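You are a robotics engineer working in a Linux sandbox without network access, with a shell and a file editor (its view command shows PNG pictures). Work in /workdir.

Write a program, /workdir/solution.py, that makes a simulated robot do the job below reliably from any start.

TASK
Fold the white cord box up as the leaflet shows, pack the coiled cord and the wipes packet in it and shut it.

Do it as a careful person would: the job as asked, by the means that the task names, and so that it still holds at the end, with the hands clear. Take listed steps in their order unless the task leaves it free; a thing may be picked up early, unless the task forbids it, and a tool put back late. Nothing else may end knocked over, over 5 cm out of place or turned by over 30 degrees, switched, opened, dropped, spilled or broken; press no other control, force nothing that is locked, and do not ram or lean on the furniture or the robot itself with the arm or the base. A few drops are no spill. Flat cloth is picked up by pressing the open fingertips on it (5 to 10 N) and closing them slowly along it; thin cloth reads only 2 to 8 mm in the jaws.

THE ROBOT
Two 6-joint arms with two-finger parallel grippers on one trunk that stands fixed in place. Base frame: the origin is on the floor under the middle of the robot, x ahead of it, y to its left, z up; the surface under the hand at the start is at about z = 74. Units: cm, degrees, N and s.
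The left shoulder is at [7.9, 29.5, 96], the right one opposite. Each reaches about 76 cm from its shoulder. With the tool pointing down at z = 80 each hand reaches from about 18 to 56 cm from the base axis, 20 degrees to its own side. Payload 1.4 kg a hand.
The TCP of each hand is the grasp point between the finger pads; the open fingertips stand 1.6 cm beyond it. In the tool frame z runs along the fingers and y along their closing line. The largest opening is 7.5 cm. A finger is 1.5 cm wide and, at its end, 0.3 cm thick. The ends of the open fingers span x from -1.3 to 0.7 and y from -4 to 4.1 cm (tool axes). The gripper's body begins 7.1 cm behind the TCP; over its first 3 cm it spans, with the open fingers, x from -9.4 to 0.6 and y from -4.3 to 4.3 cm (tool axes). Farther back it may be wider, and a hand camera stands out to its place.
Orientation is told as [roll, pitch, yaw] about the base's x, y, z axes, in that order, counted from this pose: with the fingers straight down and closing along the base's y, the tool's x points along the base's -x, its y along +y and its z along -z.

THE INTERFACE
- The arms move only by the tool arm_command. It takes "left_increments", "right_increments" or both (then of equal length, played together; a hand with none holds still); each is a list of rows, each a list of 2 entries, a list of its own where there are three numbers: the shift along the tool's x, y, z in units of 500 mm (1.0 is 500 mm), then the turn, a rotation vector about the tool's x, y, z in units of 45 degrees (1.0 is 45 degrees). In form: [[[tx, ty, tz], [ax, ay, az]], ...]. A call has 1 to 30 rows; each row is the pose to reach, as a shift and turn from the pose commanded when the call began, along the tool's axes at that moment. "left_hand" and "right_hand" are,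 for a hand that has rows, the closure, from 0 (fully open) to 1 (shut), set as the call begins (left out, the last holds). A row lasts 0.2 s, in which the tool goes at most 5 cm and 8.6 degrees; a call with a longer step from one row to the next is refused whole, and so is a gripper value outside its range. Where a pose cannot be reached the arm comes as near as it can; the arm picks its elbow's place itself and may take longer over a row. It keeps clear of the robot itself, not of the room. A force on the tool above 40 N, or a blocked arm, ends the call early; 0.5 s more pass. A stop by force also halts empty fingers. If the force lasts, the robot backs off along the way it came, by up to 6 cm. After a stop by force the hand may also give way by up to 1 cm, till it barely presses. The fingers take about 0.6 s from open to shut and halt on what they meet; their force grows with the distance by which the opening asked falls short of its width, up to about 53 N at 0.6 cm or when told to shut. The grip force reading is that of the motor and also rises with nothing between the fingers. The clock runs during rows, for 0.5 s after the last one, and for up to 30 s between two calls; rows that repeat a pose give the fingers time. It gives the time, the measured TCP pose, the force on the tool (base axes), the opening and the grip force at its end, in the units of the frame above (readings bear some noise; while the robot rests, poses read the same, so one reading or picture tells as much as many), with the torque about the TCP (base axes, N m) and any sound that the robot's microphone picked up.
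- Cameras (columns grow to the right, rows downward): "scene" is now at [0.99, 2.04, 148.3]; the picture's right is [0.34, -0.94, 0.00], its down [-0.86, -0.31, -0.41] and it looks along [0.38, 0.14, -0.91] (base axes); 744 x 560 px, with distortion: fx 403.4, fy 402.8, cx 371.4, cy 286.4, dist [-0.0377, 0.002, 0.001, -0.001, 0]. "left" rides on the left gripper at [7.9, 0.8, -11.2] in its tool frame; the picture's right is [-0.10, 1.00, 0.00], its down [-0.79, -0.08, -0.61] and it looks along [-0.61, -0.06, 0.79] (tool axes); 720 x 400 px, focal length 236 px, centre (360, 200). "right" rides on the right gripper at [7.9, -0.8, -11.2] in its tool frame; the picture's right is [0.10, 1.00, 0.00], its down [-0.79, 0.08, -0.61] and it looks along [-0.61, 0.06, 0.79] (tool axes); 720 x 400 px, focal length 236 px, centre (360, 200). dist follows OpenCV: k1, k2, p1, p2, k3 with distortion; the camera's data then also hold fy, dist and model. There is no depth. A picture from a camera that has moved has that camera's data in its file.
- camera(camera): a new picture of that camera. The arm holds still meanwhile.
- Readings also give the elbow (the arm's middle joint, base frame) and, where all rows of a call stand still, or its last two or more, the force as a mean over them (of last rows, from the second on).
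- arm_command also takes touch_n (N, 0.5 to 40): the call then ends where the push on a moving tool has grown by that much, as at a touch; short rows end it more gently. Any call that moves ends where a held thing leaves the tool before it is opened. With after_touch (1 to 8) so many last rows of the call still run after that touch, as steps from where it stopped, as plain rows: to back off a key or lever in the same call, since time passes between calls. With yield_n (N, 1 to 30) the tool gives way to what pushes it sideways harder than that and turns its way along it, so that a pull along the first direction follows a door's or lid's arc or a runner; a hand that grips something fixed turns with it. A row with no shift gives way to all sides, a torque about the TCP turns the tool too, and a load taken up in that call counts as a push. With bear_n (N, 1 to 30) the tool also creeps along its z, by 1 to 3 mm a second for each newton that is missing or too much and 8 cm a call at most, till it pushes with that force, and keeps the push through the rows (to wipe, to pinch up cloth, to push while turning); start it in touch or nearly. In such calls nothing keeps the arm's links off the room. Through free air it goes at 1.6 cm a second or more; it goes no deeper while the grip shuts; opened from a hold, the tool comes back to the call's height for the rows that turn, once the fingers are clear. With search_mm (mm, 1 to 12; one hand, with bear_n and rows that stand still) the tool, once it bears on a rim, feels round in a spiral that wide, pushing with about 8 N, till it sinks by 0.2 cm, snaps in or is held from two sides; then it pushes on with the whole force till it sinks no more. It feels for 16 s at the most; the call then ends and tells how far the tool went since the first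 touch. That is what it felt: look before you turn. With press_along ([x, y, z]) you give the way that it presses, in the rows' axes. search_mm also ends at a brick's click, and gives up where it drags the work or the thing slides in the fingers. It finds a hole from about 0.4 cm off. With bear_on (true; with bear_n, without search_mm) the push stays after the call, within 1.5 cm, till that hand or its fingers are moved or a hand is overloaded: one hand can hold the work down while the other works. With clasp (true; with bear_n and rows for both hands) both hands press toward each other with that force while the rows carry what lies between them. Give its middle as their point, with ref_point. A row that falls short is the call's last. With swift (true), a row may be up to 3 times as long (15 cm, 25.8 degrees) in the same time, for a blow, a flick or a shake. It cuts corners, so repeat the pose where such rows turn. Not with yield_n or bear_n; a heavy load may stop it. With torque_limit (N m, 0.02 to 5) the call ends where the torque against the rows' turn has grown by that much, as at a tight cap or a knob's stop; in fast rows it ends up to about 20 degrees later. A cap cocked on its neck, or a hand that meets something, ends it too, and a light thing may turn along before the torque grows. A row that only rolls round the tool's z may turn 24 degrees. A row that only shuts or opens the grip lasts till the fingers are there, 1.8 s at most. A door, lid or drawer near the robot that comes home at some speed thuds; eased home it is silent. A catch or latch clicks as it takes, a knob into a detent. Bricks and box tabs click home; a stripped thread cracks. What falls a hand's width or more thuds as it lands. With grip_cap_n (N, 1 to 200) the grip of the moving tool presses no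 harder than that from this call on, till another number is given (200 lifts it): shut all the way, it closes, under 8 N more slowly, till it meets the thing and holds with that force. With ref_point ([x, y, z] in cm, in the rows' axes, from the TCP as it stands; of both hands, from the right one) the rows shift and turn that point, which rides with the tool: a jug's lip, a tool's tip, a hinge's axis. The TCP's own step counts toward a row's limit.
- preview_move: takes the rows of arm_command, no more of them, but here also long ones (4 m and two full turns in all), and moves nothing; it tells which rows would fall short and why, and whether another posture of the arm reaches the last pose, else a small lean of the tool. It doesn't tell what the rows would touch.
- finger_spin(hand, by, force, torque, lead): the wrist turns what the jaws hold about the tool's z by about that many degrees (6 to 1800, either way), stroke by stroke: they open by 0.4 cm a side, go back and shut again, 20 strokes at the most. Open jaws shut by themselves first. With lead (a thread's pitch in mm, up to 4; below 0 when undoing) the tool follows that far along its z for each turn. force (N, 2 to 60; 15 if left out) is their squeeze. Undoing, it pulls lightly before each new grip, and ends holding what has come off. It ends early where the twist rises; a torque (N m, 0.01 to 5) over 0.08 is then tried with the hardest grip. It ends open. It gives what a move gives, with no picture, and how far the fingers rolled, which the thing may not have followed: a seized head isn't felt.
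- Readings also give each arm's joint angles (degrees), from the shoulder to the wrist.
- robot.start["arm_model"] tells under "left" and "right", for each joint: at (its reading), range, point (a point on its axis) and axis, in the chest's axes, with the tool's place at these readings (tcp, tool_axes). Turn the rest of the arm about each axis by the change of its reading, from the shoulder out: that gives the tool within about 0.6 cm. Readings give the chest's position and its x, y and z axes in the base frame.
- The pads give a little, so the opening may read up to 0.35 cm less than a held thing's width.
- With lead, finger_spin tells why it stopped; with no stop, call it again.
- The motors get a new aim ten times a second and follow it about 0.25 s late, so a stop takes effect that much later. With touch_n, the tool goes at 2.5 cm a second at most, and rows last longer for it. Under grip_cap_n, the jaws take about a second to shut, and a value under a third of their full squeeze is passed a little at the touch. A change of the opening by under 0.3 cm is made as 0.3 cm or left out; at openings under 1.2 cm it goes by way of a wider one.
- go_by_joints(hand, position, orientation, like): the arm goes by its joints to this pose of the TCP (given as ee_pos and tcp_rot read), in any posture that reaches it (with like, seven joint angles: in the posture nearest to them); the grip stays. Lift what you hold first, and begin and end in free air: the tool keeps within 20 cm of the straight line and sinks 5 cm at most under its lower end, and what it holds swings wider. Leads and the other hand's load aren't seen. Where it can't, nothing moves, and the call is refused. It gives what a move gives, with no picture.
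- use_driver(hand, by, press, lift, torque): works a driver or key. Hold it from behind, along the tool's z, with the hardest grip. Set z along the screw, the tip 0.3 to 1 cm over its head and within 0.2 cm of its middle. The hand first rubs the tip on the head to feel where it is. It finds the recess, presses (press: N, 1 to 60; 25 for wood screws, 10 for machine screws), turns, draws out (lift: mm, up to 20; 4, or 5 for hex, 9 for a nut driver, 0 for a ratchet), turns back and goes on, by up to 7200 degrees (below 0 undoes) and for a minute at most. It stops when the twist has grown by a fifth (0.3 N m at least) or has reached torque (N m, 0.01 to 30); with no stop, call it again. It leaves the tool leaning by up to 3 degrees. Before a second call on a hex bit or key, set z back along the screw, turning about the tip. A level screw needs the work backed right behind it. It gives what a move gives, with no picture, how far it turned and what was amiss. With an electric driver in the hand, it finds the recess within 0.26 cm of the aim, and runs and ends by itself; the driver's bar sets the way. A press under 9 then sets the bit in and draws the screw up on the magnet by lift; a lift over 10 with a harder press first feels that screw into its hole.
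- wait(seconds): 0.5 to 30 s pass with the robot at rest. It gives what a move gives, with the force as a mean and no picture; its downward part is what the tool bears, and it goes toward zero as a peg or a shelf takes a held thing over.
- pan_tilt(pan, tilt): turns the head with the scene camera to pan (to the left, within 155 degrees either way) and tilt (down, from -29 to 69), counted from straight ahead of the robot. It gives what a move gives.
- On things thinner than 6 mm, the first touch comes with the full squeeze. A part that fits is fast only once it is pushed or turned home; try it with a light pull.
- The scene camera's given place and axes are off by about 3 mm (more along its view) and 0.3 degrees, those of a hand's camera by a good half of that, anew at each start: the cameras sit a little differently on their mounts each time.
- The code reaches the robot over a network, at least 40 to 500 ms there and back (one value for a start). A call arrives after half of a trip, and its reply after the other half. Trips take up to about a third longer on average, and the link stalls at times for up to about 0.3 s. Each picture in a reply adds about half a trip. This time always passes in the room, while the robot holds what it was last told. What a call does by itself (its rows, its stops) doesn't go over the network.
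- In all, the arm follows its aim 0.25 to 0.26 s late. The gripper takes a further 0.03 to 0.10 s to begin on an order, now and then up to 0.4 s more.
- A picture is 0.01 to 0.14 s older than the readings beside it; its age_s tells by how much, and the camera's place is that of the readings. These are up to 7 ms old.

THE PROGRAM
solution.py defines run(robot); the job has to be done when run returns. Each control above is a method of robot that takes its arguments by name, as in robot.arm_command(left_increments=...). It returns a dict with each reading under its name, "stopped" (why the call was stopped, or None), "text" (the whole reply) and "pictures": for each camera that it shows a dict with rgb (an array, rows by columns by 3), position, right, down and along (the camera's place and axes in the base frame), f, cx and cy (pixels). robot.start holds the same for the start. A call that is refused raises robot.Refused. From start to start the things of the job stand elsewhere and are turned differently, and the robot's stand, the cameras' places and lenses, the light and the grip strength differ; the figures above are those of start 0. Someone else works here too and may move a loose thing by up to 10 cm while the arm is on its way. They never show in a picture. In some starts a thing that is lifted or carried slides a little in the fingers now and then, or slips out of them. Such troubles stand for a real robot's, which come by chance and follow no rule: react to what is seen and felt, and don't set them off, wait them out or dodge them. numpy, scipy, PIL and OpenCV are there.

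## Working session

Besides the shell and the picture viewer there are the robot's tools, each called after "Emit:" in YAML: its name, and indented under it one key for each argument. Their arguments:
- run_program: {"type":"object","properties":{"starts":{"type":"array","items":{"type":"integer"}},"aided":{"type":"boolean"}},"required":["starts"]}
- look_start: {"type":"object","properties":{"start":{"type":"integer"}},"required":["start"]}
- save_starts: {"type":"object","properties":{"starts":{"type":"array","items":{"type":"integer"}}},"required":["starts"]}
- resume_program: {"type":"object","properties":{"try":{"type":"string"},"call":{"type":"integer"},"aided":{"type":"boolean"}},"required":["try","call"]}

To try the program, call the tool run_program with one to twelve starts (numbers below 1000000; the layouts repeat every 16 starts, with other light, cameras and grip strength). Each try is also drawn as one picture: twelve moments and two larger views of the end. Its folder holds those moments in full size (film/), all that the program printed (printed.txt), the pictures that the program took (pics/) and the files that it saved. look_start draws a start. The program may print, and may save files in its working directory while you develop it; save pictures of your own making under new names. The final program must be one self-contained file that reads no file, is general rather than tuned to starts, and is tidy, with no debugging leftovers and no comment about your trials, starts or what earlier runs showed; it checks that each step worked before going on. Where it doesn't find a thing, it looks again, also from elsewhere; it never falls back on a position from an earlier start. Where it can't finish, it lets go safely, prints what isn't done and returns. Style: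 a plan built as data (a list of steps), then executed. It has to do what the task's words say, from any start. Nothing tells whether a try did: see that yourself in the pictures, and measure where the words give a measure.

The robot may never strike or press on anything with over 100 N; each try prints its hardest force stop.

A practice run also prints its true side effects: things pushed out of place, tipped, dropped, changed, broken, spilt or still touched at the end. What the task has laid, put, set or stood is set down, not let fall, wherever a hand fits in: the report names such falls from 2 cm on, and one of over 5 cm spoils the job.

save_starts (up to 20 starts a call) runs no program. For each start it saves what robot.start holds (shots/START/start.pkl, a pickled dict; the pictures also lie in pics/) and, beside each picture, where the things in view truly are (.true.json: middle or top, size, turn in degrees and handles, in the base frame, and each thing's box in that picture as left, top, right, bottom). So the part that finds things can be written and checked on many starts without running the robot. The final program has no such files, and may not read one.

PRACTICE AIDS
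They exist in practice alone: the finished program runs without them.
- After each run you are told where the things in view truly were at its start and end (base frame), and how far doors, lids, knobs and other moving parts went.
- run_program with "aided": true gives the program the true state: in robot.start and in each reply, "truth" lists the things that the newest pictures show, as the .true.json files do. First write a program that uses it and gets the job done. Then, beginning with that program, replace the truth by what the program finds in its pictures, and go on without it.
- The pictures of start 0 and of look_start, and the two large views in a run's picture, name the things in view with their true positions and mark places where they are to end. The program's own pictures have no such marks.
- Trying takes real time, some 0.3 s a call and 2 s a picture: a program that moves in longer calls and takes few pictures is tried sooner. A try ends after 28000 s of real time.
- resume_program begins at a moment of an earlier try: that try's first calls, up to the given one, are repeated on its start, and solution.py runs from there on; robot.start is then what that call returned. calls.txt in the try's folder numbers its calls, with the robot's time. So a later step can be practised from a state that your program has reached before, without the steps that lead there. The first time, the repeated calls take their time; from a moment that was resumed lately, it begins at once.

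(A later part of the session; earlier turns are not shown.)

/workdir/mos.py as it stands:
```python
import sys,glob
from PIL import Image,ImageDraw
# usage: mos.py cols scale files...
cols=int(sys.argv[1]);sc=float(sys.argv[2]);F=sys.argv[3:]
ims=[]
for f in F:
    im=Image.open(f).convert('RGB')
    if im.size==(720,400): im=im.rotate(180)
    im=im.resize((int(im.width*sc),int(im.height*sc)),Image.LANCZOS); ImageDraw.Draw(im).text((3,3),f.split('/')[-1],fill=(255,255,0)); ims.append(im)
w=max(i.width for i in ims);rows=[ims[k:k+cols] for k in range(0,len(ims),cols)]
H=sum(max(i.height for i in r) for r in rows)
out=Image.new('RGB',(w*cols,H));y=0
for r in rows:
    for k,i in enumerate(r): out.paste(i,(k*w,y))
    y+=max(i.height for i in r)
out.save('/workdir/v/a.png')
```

```bash
cd /workdir; cat src/c_card.py src/d_see.py; cat /tmp/pv.py; cat mk.sh mockall.sh; ls runs | tail -15
```

```text
# ---------------------------------------------------------------- the card
# Box frame: origin on the table under the middle of the floor panel; u toward the lid, v to the left, w up.

CARD = 0.3


def mirrored(half):
    return half + [(u, -v) for u, v in reversed(half)]


def make_panels():
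    """name: (parent, hinge point, hinge axis, outline while flat)"""
    panels = {
        "floor": (None, (0, 0), (1, 0), mirrored([(6.23, 8.42), (-6.27, 8.42)])),
        "front wall": ("floor", (-6.27, 0), (0, 1), mirrored([(-6.27, 8.55), (-11.0, 8.55)])),
        "wall top": ("front wall", (-11.0, 0), (0, 1), mirrored([(-11.0, 8.15), (-11.68, 8.15)])),
        "inner wall": ("wall top", (-11.68, 0), (0, 1), mirrored(
            [(-11.68, 8.15), (-16.13, 7.9), (-16.13, 6.25), (-16.43, 6.1), (-16.43, 3.1), (-16.13, 2.95)])),
        "back wall": ("floor", (6.23, 0), (0, -1), mirrored([(10.92, 8.42), (6.23, 8.42)])),
        "lid": ("back wall", (10.92, 0), (0, -1), mirrored([(22.5, 7.95), (10.92, 7.95)])),
        "lid flap": ("lid", (22.5, 0), (0, -1), mirrored([(26.55, 6.33), (22.5, 7.53)])),
    }
    for side, s in SIGN.items():
        def outline(points):
            return [(u, s * v) for u, v in points][::s]
        panels[side + " side"] = ("floor", (0, s * 8.42), (s, 0), outline(
            [(5.9, 8.42), (5.9, 13.12), (-5.92, 13.12), (-5.92, 8.42)]))
        panels[side + " front ear"] = (side + " side", (-5.92, 0), (0, 1), outline(
            [(-5.92, 8.7), (-5.92, 12.96), (-9.75, 12.96), (-11.85, 11.92), (-11.85, 8.7)]))
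        panels[side + " back ear"] = (side + " side", (5.9, 0), (0, -1), outline(
            [(11.54, 8.7), (11.54, 11.93), (9.45, 12.96), (5.9, 12.96), (5.9, 8.7)]))
        panels[side + " lid wing"] = ("lid", (0, s * 7.95), (s, 0), outline(
            [(22.0, 7.95), (20.52, 11.9), (16.15, 11.9), (14.3, 11.05), (12.55, 9.75), (11.85, 8.7), (11.65, 7.95)]))
    return panels


PANELS = make_panels()


def panel_poses(angles):
    """Where each panel is in the box frame at these fold angles (degrees; left out: flat)."""
    poses = {}
    for name, (parent, point, axis, _) in PANELS.items():
        poses[name] = np.eye(4) if parent is None else \
            poses[parent] @ hinge_pose(np.array([*point, CARD / 2]), (*axis, 0), angles.get(name, 0.0))
    return poses


def panel_rims(spacing=0.45):
    """For each panel, points along its outline, their outward normals, and which of them lie on a cut edge."""
    outlines = {name: np.array(panel[3], np.float32) for name, panel in PANELS.items()}
    rims = {}
    for name, outline in outlines.items():
        rows = []
        for a, b in zip(outline, np.roll(outline, -1, axis=0)):
            length = float(np.linalg.norm(b - a))
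            along = (b - a) / length
            normal = np.array([along[1], -along[0]])
            for s in np.arange(0.3, length - 0.25, spacing):
                beyond = tuple(float(x) for x in a + along * s + 0.1 * normal)
                cut = all(cv2.pointPolygonTest(other, beyond, False) < 0 for other in outlines.values())
                rows.append([*(a + along * s), 0, *normal, 0, cut])
        rows = np.array(rows, float)
        rims[name] = rows[:, :3], rows[:, 3:6], rows[:, 6] > 0
    return rims


RIMS = panel_rims()
HULLS = {name: ConvexHull(panel[3]).equations for name, panel in PANELS.items()}


def panel_corners(box, angles):
    """Each panel's corners in the room."""
    return [apply(box @ place, [(u, v, CARD / 2) for u, v in PANELS[name][3]]) for name, place in panel_poses(angles).items()]


def crossings(poses, eye, points):
    """For each panel, where the rays from the eye through the points meet it (1: at the point; inf: nowhere)."""
    out = {}
    for name, place in poses.items():
        start, ends = apply(inverse(place), eye), apply(inverse(place), points)
        share = (CARD / 2 - start[2]) / (ends[:, 2] - start[2] + 1e-9)
        hits = start[:2] + (ends[:, :2] - start[:2]) * share[:, None]
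        inside = (hits @ HULLS[name][:, :2].T + HULLS[name][:, 2] < 0.05).all(axis=1)
        out[name] = np.where(inside & (share > 0), share, np.inf)
    return out


class Outline:
    """The edges that an eye sees from white card to the mat, or to the dark cut edge of a panel that stands before it."""

    def __init__(self, box, angles, eye, names=PANELS):
        poses, eye = panel_poses(angles), apply(inverse(box), eye)
        self.parts, ridges = {}, []
        for name in names:
            (points, normals, cut), local_eye = RIMS[name], apply(inverse(poses[name]), eye)
            face = CARD * (local_eye[2] > CARD / 2)
            sight = local_eye - points
            sight /= np.linalg.norm(sight, axis=1)[:, None]
            within = apply(poses[name], points - 0.2 * normals + (0, 0, face))
            hidden = np.min([share for other, share in crossings(poses, eye, within).items() if other != name], axis=0) < 1
            beside = points + (0, 0, face) + normals * (0.35 / np.maximum(np.abs(sight[:, 2]), 0.04))[:, None]
            behind = np.min(list(crossings(poses, eye, apply(poses[name], beside)).values()), axis=0)
            ridge = np.isfinite(behind) & (behind > 1.02) & cut & ((sight * normals).sum(axis=1) > 0.6)
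            keep = ~hidden & (ridge | np.isinf(behind) & (np.abs(sight[:, 2]) > 0.2))
            points = points + np.outer(np.where(ridge, CARD - face, face), (0, 0, 1))
            dark = np.where(ridge[:, None], (0, 0, 2 * face / CARD - 1), normals)
            self.parts[name] = np.array([(points + 0.05 * shift)[keep] for shift in (0, np.cross(normals, (0, 0, 1)), dark)])
            ridges.append(ridge[keep])
        self.ridge = np.concatenate(ridges)

    def points(self, box, angles):
        """In the room: the edge points, a second point along the edge for each, and a third on its dark side."""
        poses = panel_poses(angles)
        return np.concatenate([apply(box @ poses[name], part) for name, part in self.parts.items()], axis=1)


# ---------------------------------------------------------------- pictures

CELL = 0.4                                  # cm, of the map of the table
MAP = np.stack(np.meshgrid(np.arange(0, 90, CELL), np.arange(-60, 70, CELL), [TABLE_Z], indexing="ij"), -1)[:, :, 0]
CORD_RADIUS, CORD_WALL = 3.8, 1.6           # of the coil's middle line, and its thickness
WIPES_SIZE = np.array([7.0, 4.2, 1.7])


def on_map(polygons):
    """Which cells of the map these polygons cover."""
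    covered = np.zeros(MAP.shape[:2], np.uint8)
    for polygon in polygons:
        cells = (np.asarray(polygon)[:, 1::-1] - MAP[0, 0, 1::-1]) / CELL
        cv2.fillPoly(covered, [np.round(cells * 16).astype(np.int32)], 1, shift=4)
    return covered > 0


def look_up(cells, points):
    """A map's values at these points."""
    return map_coordinates(cells, np.moveaxis((points[..., :2] - MAP[0, 0, :2]) / CELL, -1, 0), order=1, mode="nearest")


def distance_to(cells):
    return cv2.distanceTransform((~cells).astype(np.uint8), cv2.DIST_L2, 5) * CELL


def blobs(mask):
    """The connected parts of a mask, largest first."""
    _, labels, stats, _ = cv2.connectedComponentsWithStats(mask.astype(np.uint8))
    return (labels == 1 + i for i in np.argsort(-stats[1:, cv2.CC_STAT_AREA]))


class View:
    """A picture, its camera, and what its pixels look like beside the brown of the mat."""

    def __init__(self, picture):
        axes = np.array([picture["right"], picture["down"], picture["along"]], float).T
        self.pose = pose(picture["position"], Rotation.from_matrix(axes).as_matrix())
        self.focal = np.array([picture["f"], picture.get("fy", picture["f"])], float)
        self.centre = np.array([picture["cx"], picture["cy"]], float)
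        self.dist = np.array(picture.get("dist", np.zeros(5)), float)
        image = np.asarray(picture["rgb"], np.float32) + 2
        smooth = cv2.GaussianBlur(image, (0, 0), 0.8)
        self.size = np.array(image.shape[1::-1])
        brown = self.find_brown(smooth)
        self.grey = (image[..., 1:] / brown[1:]).mean(axis=2)
        red, green, blue = (smooth / brown).transpose(2, 0, 1)
        bright, cold, greenish = (red + green + blue) / 3, np.log(blue / red), np.log(green / red)
        self.mat = (cold < 0.18) & (bright > 0.25) & (bright < 1.55)
        self.white = (cold > 0.15) & (cold < 0.6) & (bright > 1.1)
        self.teal = (greenish > 0.55) & (cold - greenish < 0.33) & (green > 0.6)
        self.blue = (cold > 0.8) & (cold - greenish > 0.42) & (blue > 0.6)
        self.bluish = (cold > 0.62) & (cold - greenish > 0.33) & (blue > 0.6)

    def find_brown(self, image):
        """The colour of the warmest tenth of what the picture shows of the table in front of the robot."""
        pixels = np.mgrid[2:self.size[0]:4, 2:self.size[1]:4].reshape(2, -1).T
        x, y, _ = self.shadow(apply(self.pose, 100 * np.c_[(pixels - self.centre) / self.focal, np.ones(len(pixels))])).T
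        columns, rows = pixels[(x > 20) & (x < 62) & (np.abs(y - 5) < 42)].T
        if len(rows) < 50:
            raise Failure("the camera does not face the table")
        colours = image[rows, columns]
        warmth = np.log(colours[:, 0] / colours[:, 2]) * (colours[:, 0] > 60)
        return np.median(colours[np.abs(warmth - np.percentile(warmth, 92)) < 0.08], axis=0)

    def distort(self, x, y):
        k1, k2, p1, p2, k3 = self.dist
        r = np.minimum(x * x + y * y, 4.0)
        gain = 1 + r * (k1 + r * (k2 + r * k3))
        return x * gain + 2 * p1 * x * y + p2 * (r + 2 * x * x), y * gain + p1 * (r + 2 * y * y) + 2 * p2 * x * y

    def project(self, points, camera=None):
        local = apply(inverse(self.pose if camera is None else camera), points)
        depth = np.maximum(local[..., 2], 0.5)
        return np.stack(self.distort(local[..., 0] / depth, local[..., 1] / depth), -1) * self.focal + self.centre

    def shadow(self, points):
        """The points of the table that these points hide."""
        eye = self.pose[:3, 3]
        return eye + (points - eye) * ((TABLE_Z - eye[2]) / np.minimum(points[:, 2] - eye[2], -1))[:, None]

    def sample(self, image, pixels):
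        return map_coordinates(image.view(np.uint8) if image.dtype == bool else image,
                               [pixels[..., 1], pixels[..., 0]], output=np.float32, order=1)

    def from_above(self, image, height=0.0):
        """An image laid out on the map, as if all that it shows were this high over the table."""
        return self.sample(image, self.project(MAP + (0, 0, height)))

    def inside(self, pixels):
        return ((pixels > 1) & (pixels < self.size - 2)).all(axis=-1)

    def find_edges(self, pixels, normals, ridge, reach):
        """Along each normal, the step from white to the mat or, close by, to anything dark: (offset in pixels, found)."""
        offsets = np.arange(-reach - 5, reach + 5.01, 0.5)
        line = pixels[:, None] + normals[:, None] * offsets[None, :, None]
        grey, white, mat = self.sample(self.grey, line), self.sample(self.white, line) > 0.5, self.sample(self.mat, line) > 0.5
        beyond = np.where(ridge[:, None], reach < 7, mat[:, 16:-4] | (reach < 7) & (grey[:, 16:-4] < 0.9))
        drop = (grey[:, 8:-12] - grey[:, 12:-8]) * white[:, 5:-15] * beyond * self.inside(line)[:, 10:-10]
        best = drop.argmax(axis=1)
        rows = np.arange(len(best))
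        window = best[:, None] + np.arange(5, 16)
        slope = np.maximum(-np.diff(grey[rows[:, None], window], axis=1), 0) ** 2 + 1e-9
        offset = (slope * (offsets[window[:, :-1]] + 0.25)).sum(axis=1) / slope.sum(axis=1)
        return offset, drop[rows, best] > np.where(ridge, 0.3, 0.2)


def edge_normals(drawn):
    pixels, along, outside = drawn
    along = along - pixels
    normals = np.c_[along[:, 1], -along[:, 0]] / (np.linalg.norm(along, axis=1)[:, None] + 1e-9)
    return normals * np.sign(((outside - pixels) * normals).sum(axis=1))[:, None]


def fit_edges(view, draw, ridge, spread, reaches):
    """Fit parameters x (prior: 0 +- spread) so that the pixels draw(x) lie on the card's edges; gives x and its covariance."""
    x = np.zeros(len(spread))
    for reach in reaches:
        drawn = draw(x)
        normals = edge_normals(drawn)
        offsets, found = view.find_edges(drawn[0], normals, ridge, reach)
        slopes = 50 * np.array([((draw(x + nudge)[0] - drawn[0]) * normals).sum(axis=1)[found] for nudge in np.diag(spread / 50)]).T
        offsets, step = offsets[found], np.zeros(len(x))
        for noise in max(0.5, reach / 4) * np.array([3, 2, 1.5, 1, 1, 1]):
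            weights = 1 / (noise ** 2 + (offsets - slopes @ step) ** 2)
            covariance = np.linalg.inv(slopes.T @ (slopes * weights[:, None]) + np.eye(len(x)))
            step = covariance @ (slopes.T @ (weights * offsets) - x / spread)
        x = x + step * spread
    return x, covariance * np.outer(spread, spread)


def support(view, drawn, ridge):
    """How many of the drawn edge points the picture bears out, and how many it belies."""
    normals = edge_normals(drawn)
    offset, found = view.find_edges(drawn[0], normals, ridge, 2)
    missing = (view.sample(view.mat, drawn[0] - 3 * normals) > 0.5) & (view.sample(view.mat, drawn[0] - 5 * normals) > 0.5)
    return int((found & (np.abs(offset) < 1.3)).sum()), int((missing & ~found).sum())


def track_box(view, box, angles):
    """Refine the box's pose and the angles of its folds: (score, pose, angles), or None if the picture belies them."""
    names = list(angles)
    spread = np.array([1.0, 1.0, 4.0] + [4.0] * len(names))
    for reaches in ((12, 6, 3), (3, 2)):
        outline = Outline(box, angles, view.pose[:3, 3])

        def state(x):
            return box @ flat_pose(*x[:3]), {name: angles[name] + change for name, change in zip(names, x[3:])}
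        x, covariance = fit_edges(view, lambda x: view.project(outline.points(*state(x))), outline.ridge, spread, reaches)
        box, angles = state(x)
    borne, belied = support(view, view.project(outline.points(box, angles)), outline.ridge)
    sure = (np.sqrt(np.diag(covariance)[:3]) < (0.1, 0.1, 0.6)).all()
    return (borne - 2 * belied, box, angles) if sure and borne > max(35, 6 * belied, 0.4 * len(outline.ridge)) else None


def best_of(tracks):
    return max(filter(None, tracks), key=lambda track: track[0], default=None)


def scan_fold(view, box, angles, name):
    """The angle of one fold that fits the picture best."""
    family = [name]
    for other, panel in PANELS.items():
        if panel[0] in family:
            family.append(other)

    def score(angle):
        tried = {**angles, name: angle}
        outline = Outline(box, tried, view.pose[:3, 3], family)
        if not len(outline.ridge):
            return 0
        borne, belied = support(view, view.project(outline.points(box, tried)), outline.ridge)
        return borne - belied
    tried = np.arange(-12, 103, 2)
    return float(tried[np.argmax(np.convolve([score(angle) for angle in tried], (1, 2, 1), "same"))])


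def camera_lift(view, blank):
    """How much higher the camera is than it is said to be, going by the known size of the flat blank."""
    outline = Outline(blank, {}, view.pose[:3, 3])
    return fit_edges(view, lambda x: view.project(outline.points(blank @ flat_pose(*x[:3]), {}), up(x[3]) @ view.pose),
                     outline.ridge, np.array([1, 1, 3, 0.6]), (3, 2, 2))[0][3]


def search_box(view, angles, near, yaws):
    """Look for the box all over the table. near: a place from which to reckon how it looks."""
    evidence = view.from_above(view.white) - view.from_above(view.mat)
    half = int(32 / CELL)
    evidence = np.pad(evidence, half)
    row, column = np.round((np.asarray(near) - MAP[0, 0, :2]) / CELL).astype(int)
    found = []
    for yaw in yaws:
        shape = on_map(view.shadow(corners) for corners in panel_corners(flat_pose(*MAP[row, column, :2], yaw, TABLE_Z), angles))
        pattern = np.pad(np.where(shape, 1.0, -3.0 * (distance_to(shape) < 1.5)), half)
        scores = cv2.matchTemplate(evidence, pattern[row:row + 2 * half + 1, column:column + 2 * half + 1].astype(np.float32), cv2.TM_CCORR)
        scores[(MAP[..., 0] < 15) | (MAP[..., 0] > 62) | (np.abs(MAP[..., 1]) > 45)] = 0
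        found.append((scores.max(), yaw, MAP[np.unravel_index(scores.argmax(), scores.shape)]))
    found.sort(key=lambda entry: -entry[0])
    return best_of(track_box(view, flat_pose(x, y, yaw, z), angles) for _, yaw, (x, y, z) in found[:3])


def find_cord(view, lift=0.0):
    """The coil's pose (first axis across its two plugs), or None. lift: the height of what it lies on."""
    teal = view.from_above(view.teal, lift + CORD_WALL / 2)
    cells = np.arange(-15, 16) * CELL
    ring = np.abs(np.hypot(*np.meshgrid(cells, cells)) - CORD_RADIUS) < CORD_WALL / 2
    share = cv2.filter2D(teal, -1, np.where(ring, 1.0, -0.5) / ring.sum(), borderType=cv2.BORDER_CONSTANT)
    if share.max() < 0.3:
        return None
    middle = MAP[np.unravel_index(share.argmax(), share.shape)]
    near = (np.linalg.norm(MAP - middle, axis=2) < CORD_RADIUS + CORD_WALL) & (teal > 0.2)
    points, weights = MAP[near][:, :2], np.sqrt(teal[near])
    centre = least_squares(lambda c: (np.linalg.norm(points - c, axis=1) - CORD_RADIUS) * weights, middle[:2]).x
    around = np.exp(2j * np.pi * np.arange(60) / 60)
    inside = np.c_[centre + 2.3 * np.c_[around.real, around.imag], np.full(60, TABLE_Z + lift + 0.6)]
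    plugs = np.clip(view.sample(view.grey * ~view.teal, view.project(inside)) - 1.1, 0, 0.6)
    return flat_pose(*centre, np.degrees(np.angle((plugs * around ** 2).sum())) / 2, TABLE_Z + lift)


def find_wipes(view, allowed, lift=0.0):
    """The packet's pose (first axis along it), or None. allowed: the cells of the map where it may lie."""
    blue = (view.from_above(view.blue, lift + 1) > 0.4) & allowed
    blob = next(blobs(distance_to(blue) < 1), None)
    if blob is None or (blob & blue).sum() * CELL ** 2 < 2.5:
        return None
    middle = MAP[blob & blue].mean(axis=0)
    around = view.project(middle + np.array([(x, y, z) for x in (-8, 8) for y in (-8, 8) for z in (0, 3)]))
    (left, top), (right, bottom) = np.maximum(around.min(axis=0), 0).astype(int), around.max(axis=0).astype(int)
    window = np.s_[top:bottom, left:right]
    evidence = cv2.resize((2.0 * view.blue[window] + 0.6 * view.white[window] - view.mat[window] + 0.15).astype(np.float32),
                          None, fx=2, fy=2)
    corners = np.array([(x, y, z) for x in (-0.5, 0.5) for y in (-0.5, 0.5) for z in (0, 1)]) * WIPES_SIZE

    def score(x):
        pixels = (view.project(apply(flat_pose(*x, TABLE_Z + lift), corners)) - (left, top)) * 2 + 0.5
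        mask = np.zeros(evidence.shape, np.uint8)
        cv2.fillConvexPoly(mask, cv2.convexHull(np.round(pixels * 16).astype(np.int32)), 1, shift=4)
        return float(evidence[mask > 0].sum())
    best = max(((middle[0] + dx, middle[1] + dy, yaw) for dx in (-1.5, 0, 1.5) for dy in (-1.5, 0, 1.5)
                for yaw in range(0, 180, 15)), key=score)
    for size in (1, 1, 0.5, 0.5, 0.25, 0.25, 0.12, 0.12, 0.06):
        best = max((np.add(best, np.multiply(move, (size, size, 12 * size))) for move in product((0, -1, 1), repeat=3)), key=score)
    return flat_pose(*best, TABLE_Z + lift)


def find_mat(view):
    """The cells of the map where bare mat is seen."""
    mat = ((view.from_above(view.mat) > 0.5) & (MAP[..., 0] > 15)).astype(np.uint8)
    mat = cv2.morphologyEx(cv2.morphologyEx(mat, cv2.MORPH_OPEN, np.ones((3, 3))), cv2.MORPH_CLOSE, np.ones((4, 4)))
    parts = [blob for blob in blobs(mat) if blob.sum() * CELL ** 2 > 60]
    if not parts:
        raise Failure("the mat is not to be seen")
    return np.any(parts, axis=0)


class Table:
    """The bounds of the mat, and how far ahead of the robot it is free."""

    def __init__(self, view, blank):
        mat = find_mat(view)
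        x, y = MAP[mat][:, :2].T
        self.near, self.right = np.percentile(x, 0.3), np.percentile(y, 0.3)
        clear = mat | (distance_to(on_map(panel_corners(blank, {}))) < 0.5)
        ends = np.where(clear, MAP[..., 0], 0).max(axis=0)
        self.far = np.percentile(ends[(MAP[0, :, 1] > -12) & (MAP[0, :, 1] < 25)], 5)
        self.cells = distance_to(on_map([cv2.convexHull(MAP[clear][:, :2].astype(np.float32))[:, 0]])) < 1
import json,glob,pickle,sys
from PIL import Image
exec(open('/workdir/final.py').read())
np.set_printoptions(precision=2,suppress=True)
def load(f,lift=0):
    d=json.load(open(f[:-4]+'.json'));d['rgb']=np.array(Image.open(f).convert('RGB'));v=View(d);v.pose=up(lift)@v.pose;return v
def state(run,i): return pickle.load(open('/workdir/runs/%s/ck_%02d.pkl'%(run,i),'rb'))
def pic_at(run,n):
    cams=[int(l.split()[0]) for l in open('/workdir/runs/%s/calls.txt'%run) if l.split()[-1].startswith('camera') or ' camera' in l]
    fs=[f for f in sorted(glob.glob('/workdir/runs/%s/pics/*.png'%run),key=lambda f:int(f.split('/')[-1].split('_')[0])) if not f.split('/')[-1].startswith('000')]
    assert len(cams)==len(fs),(len(cams),len(fs))
    return [f for c,f in zip(cams,fs) if c<=n][-1]
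def mkjob(st):
    job=Job.__new__(Job);job.__dict__.update(st['job']);job.view=None
    job.table=Table.__new__(Table);job.table.__dict__.update(st['table'])
    rig=job.rig=Rig.__new__(Rig);rig.__dict__.update(st['rig']);rig.arms={}
    for s,d in st['arms'].items():
        rig.arms[s]=Arm.__new__(Arm);rig.arms[s].__dict__.update(d)
    return job
# mk.sh final | mk.sh [checkpoint file] ; env STOP, MAXFAIL, EXP
cat src/[a-i]_*.py > final.py
if [ "$1" = final ]; then cp final.py solution.py; python3 -c "import solution"; exit; fi
cat final.py src/x_dev.py $EXP > solution.py
echo "STOP=${STOP:-100};MAXFAIL=${MAXFAIL:-4}" >> solution.py
python3 - "$1" <<'Q'
import sys,base64,zlib,pickle
f=sys.argv[1]
if f:
    b=open(f,'rb').read();print('resume at call',pickle.loads(b)['n'])
    open('solution.py','a').write('\nSTATE=%r\n'%base64.b64encode(zlib.compress(b)))
else: open('solution.py','a').write('\nSTATE=None\n')
Q
cd /tmp && python3 -c "import runpy;runpy.run_path('/workdir/solution.py')"
python3 mock.py 0 1 2 3 4 5 6 7 > /tmp/m1.txt 2>&1 & python3 mock.py 8 9 10 11 12 13 14 15 > /tmp/m2.txt 2>&1; wait; cat /tmp/m1.txt /tmp/m2.txt | cut -c1-${W:-300}
077_start20
078_start32
078_start33
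078_start34
078_start35
078_start36
078_start37
078_start38
078_start39
078_start40
078_start41
078_start42
078_start43
079_start39
080_start0
```

```bash
cd /workdir; python3 mos.py 3 0.8 runs/078_start35/pics/665_scene.png runs/078_start32/pics/684_scene.png runs/078_start38/pics/656_scene.png; grep -n "LOC\|##\|====" runs/078_start35/log.txt | tail -22 | cut -c1-260; grep -n "LOC\|##\|====" runs/078_start32/log.txt | tail -16 | cut -c1-260
```

```text
575:570 LOC 33.8 3.5 y89.9 Ls94 Rs87 Lf77 Rf82 Lb89 Rb89 F88 T77 I99 B34 D2 Lw88 Rw88 P52 || Lb90 B33 D3 Lw89 Rw88 P53 | 33.7 3.6 74.1 y90.0 t0 C(36.9 4.2 75.1 y161 t0) W(28.7 3.3 75.1 y-90 t0)
576:==== end 18 True Lb90 B33 D3 Lw89 Rw88 P53 | 33.7 3.6 74.1 y90.0 t0 C(36.9 4.2 75.1 y161 t0) W(28.7 3.3 75.1 y-90 t0)
577:==== step 19 shut the lid call 570 t 1518
578:571 LOC 33.8 3.5 y89.9 Ls94 Rs87 Lf77 Rf82 Lb89 Rb89 F88 T77 I99 B34 D2 Lw88 Rw88 P52 || Lb90 B33 D3 Lw89 Rw88 P53 | 33.7 3.6 74.1 y90.0 t0 C(36.9 4.2 75.1 y161 t0) W(28.7 3.3 75.1 y-90 t0)
580:573 LOC 33.8 3.6 y90.0 Ls94 Rs87 Lf77 Rf82 Lb90 Rb90 F88 T77 I99 B35 D1 Lw88 Rw88 P53 || Ls89 Rs89 Lb90 Rb89 F89 T82 I97 B33 D3 Lw89 Rw88 P53 | 33.7 3.6 74.1 y90.2 t0 C(36.9 4.2 75.1 y161 t0) W(28.7 3.3 75.1 y-90 t0)
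631:## Could not shut the lid: the box is not to be seen.
633:==== end 19 False Ls89 T82 B87 D90 Lw89 | 33.7 3.8 74.1 y90.0 t0 C(36.9 4.3 75.1 y161 t0) W(28.7 3.4 75.1 y-91 t0)
634:##   at call 633 Ls89 T82 B87 D90 Lw89 | 33.7 3.8 74.1 y90.0 t0
635:==== step 19 shut the lid call 633 t 1643
636:## Could not shut the lid: the box is not to be seen.
638:==== end 19 False Ls89 T82 B87 D90 Lw89 | 33.7 3.8 74.1 y90.0 t0 C(36.9 4.3 75.1 y161 t0) W(28.7 3.4 75.1 y-91 t0)
639:##   at call 645 Ls89 T82 B87 D90 Lw89 | 33.7 3.8 74.1 y90.0 t0
640:==== step 19 shut the lid call 645 t 1668
641:## Could not shut the lid: the box is not to be seen.
643:==== end 19 False Ls89 T82 B87 D90 Lw89 | 33.7 3.8 74.1 y90.0 t0 C(36.9 4.3 75.1 y161 t0) W(28.7 3.4 75.1 y-91 t0)
644:##   at call 657 Ls89 T82 B87 D90 Lw89 | 33.7 3.8 74.1 y90.0 t0
645:==== step 19 shut the lid call 657 t 1692
646:663 LOC 33.9 3.6 y89.8 Ls95 Rs92 Lf77 Rf82 Lb90 Rb90 F88 T77 I99 B86 D90 Lw88 Rw88 P90 || Ls89 T82 B87 D90 Lw89 Rw88 C(36.9 4.3 75.1 y161 t0) W(28.7 3.4 75.1 y-91 t0)
656:677 LOC 34.0 4.2 y89.7 Ls91 Rs96 Lf77 Rf82 Lb90 Rb90 F81 T77 I99 B94 D89 Lw88 Rw88 P90 || Ls90 T82 B88 D95 Lw89 C(36.9 4.3 75.1 y161 t0) W(28.7 3.4 75.1 y-91 t0)
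657:==== end 19 True Ls90 T82 B88 D95 Lw89 C(36.9 4.3 75.1 y161 t0) W(28.7 3.4 75.1 y-91 t0)
658:## The box is folded, packed and shut.
659:## calls 677 Ls90 T82 B88 D95 Lw89 C(36.9 4.3 75.1 y161 t0) W(28.7 3.4 75.1 y-91 t0) [(383, 'click, click')]
598:==== step 18 leave room for the lid's wings call 589 t 1427
599:590 LOC 34.0 3.6 y90.5 Ls90 Rs88 Lf87 Rf83 Lb91 Rb79 F88 T74 I99 B36 D-1 Lw89 Rw89 P52 || Lb91 B34 Lw90 Rw89 P52 | 34.4 3.5 74.1 y90.9 t0 C(37.2 3.7 75.1 y159 t0) W(29.5 3.2 75.1 y90 t0)
600:==== end 18 True Lb91 B34 Lw90 Rw89 P52 | 34.4 3.5 74.1 y90.9 t0 C(37.2 3.7 75.1 y159 t0) W(29.5 3.2 75.1 y90 t0)
601:==== step 19 shut the lid call 590 t 1429
602:591 LOC 34.0 3.6 y90.5 Ls92 Rs88 Lf87 Rf83 Lb90 Rb79 F88 T74 I99 B36 D-1 Lw89 Rw89 P52 || Lb91 B34 Lw90 Rw89 P52 | 34.4 3.5 74.1 y90.9 t0 C(37.2 3.7 75.1 y159 t0) W(29.5 3.2 75.1 y90 t0)
604:593 LOC 34.1 3.7 y90.6 Ls113 Rs88 Lf87 Rf83 Lb89 Rb79 F87 T74 I99 B37 D-2 Lw89 Rw89 P53 || Ls89 Rs89 Lb91 Rb91 F89 T81 I98 B34 Lw90 Rw89 P52 | 34.4 3.5 74.1 y90.5 t0 C(37.2 3.7 75.1 y159 t0) W(29.5 3.2 75.1 y90 t0)
654:643 LOC 65.4 -4.4 y-11.3 Ls105 Rs89 Lf94 Rf82 Lb91 Rb75 F88 T74 I99 B49 D4 Lw89 Rw81 P63 || Ls89 F89 T82 B87 D89 Lw89 C(37.2 3.7 75.1 y159 t0) W(29.5 3.2 75.1 y90 t0)
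655:## Could not shut the lid: the flap has not gone in.
657:==== end 19 False Ls89 F89 T82 B87 D89 Lw89 C(37.2 3.7 75.1 y159 t0) W(29.5 3.2 75.1 y90 t0)
658:##   at call 646 Ls89 F89 T82 B87 D89 Lw89
659:==== step 19 shut the lid call 646 t 1520
660:647 LOC 65.4 -4.4 y-11.3 Ls104 Rs89 Lf94 Rf82 Lb91 Rb75 F89 T74 I99 B56 D46 Lw89 Rw81 P60 || Ls89 F89 T82 B87 D89 Lw89 C(37.2 3.7 75.1 y159 t0) W(29.5 3.2 75.1 y90 t0)
661:## Could not shut the lid: the right arm cannot reach [60. -3. 84.].
663:==== end 19 False Ls89 F89 T82 B87 D89 Lw89 C(37.2 3.7 75.1 y159 t0) W(29.5 3.2 75.1 y90 t0)
664:##   at call 650 Ls89 F89 T82 B87 D89 Lw89
665:## calls 650 Ls89 F89 T82 B87 D89 Lw89 C(37.2 3.7 75.1 y159 t0) W(29.5 3.2 75.1 y90 t0) [(385, 'click, click')]
```

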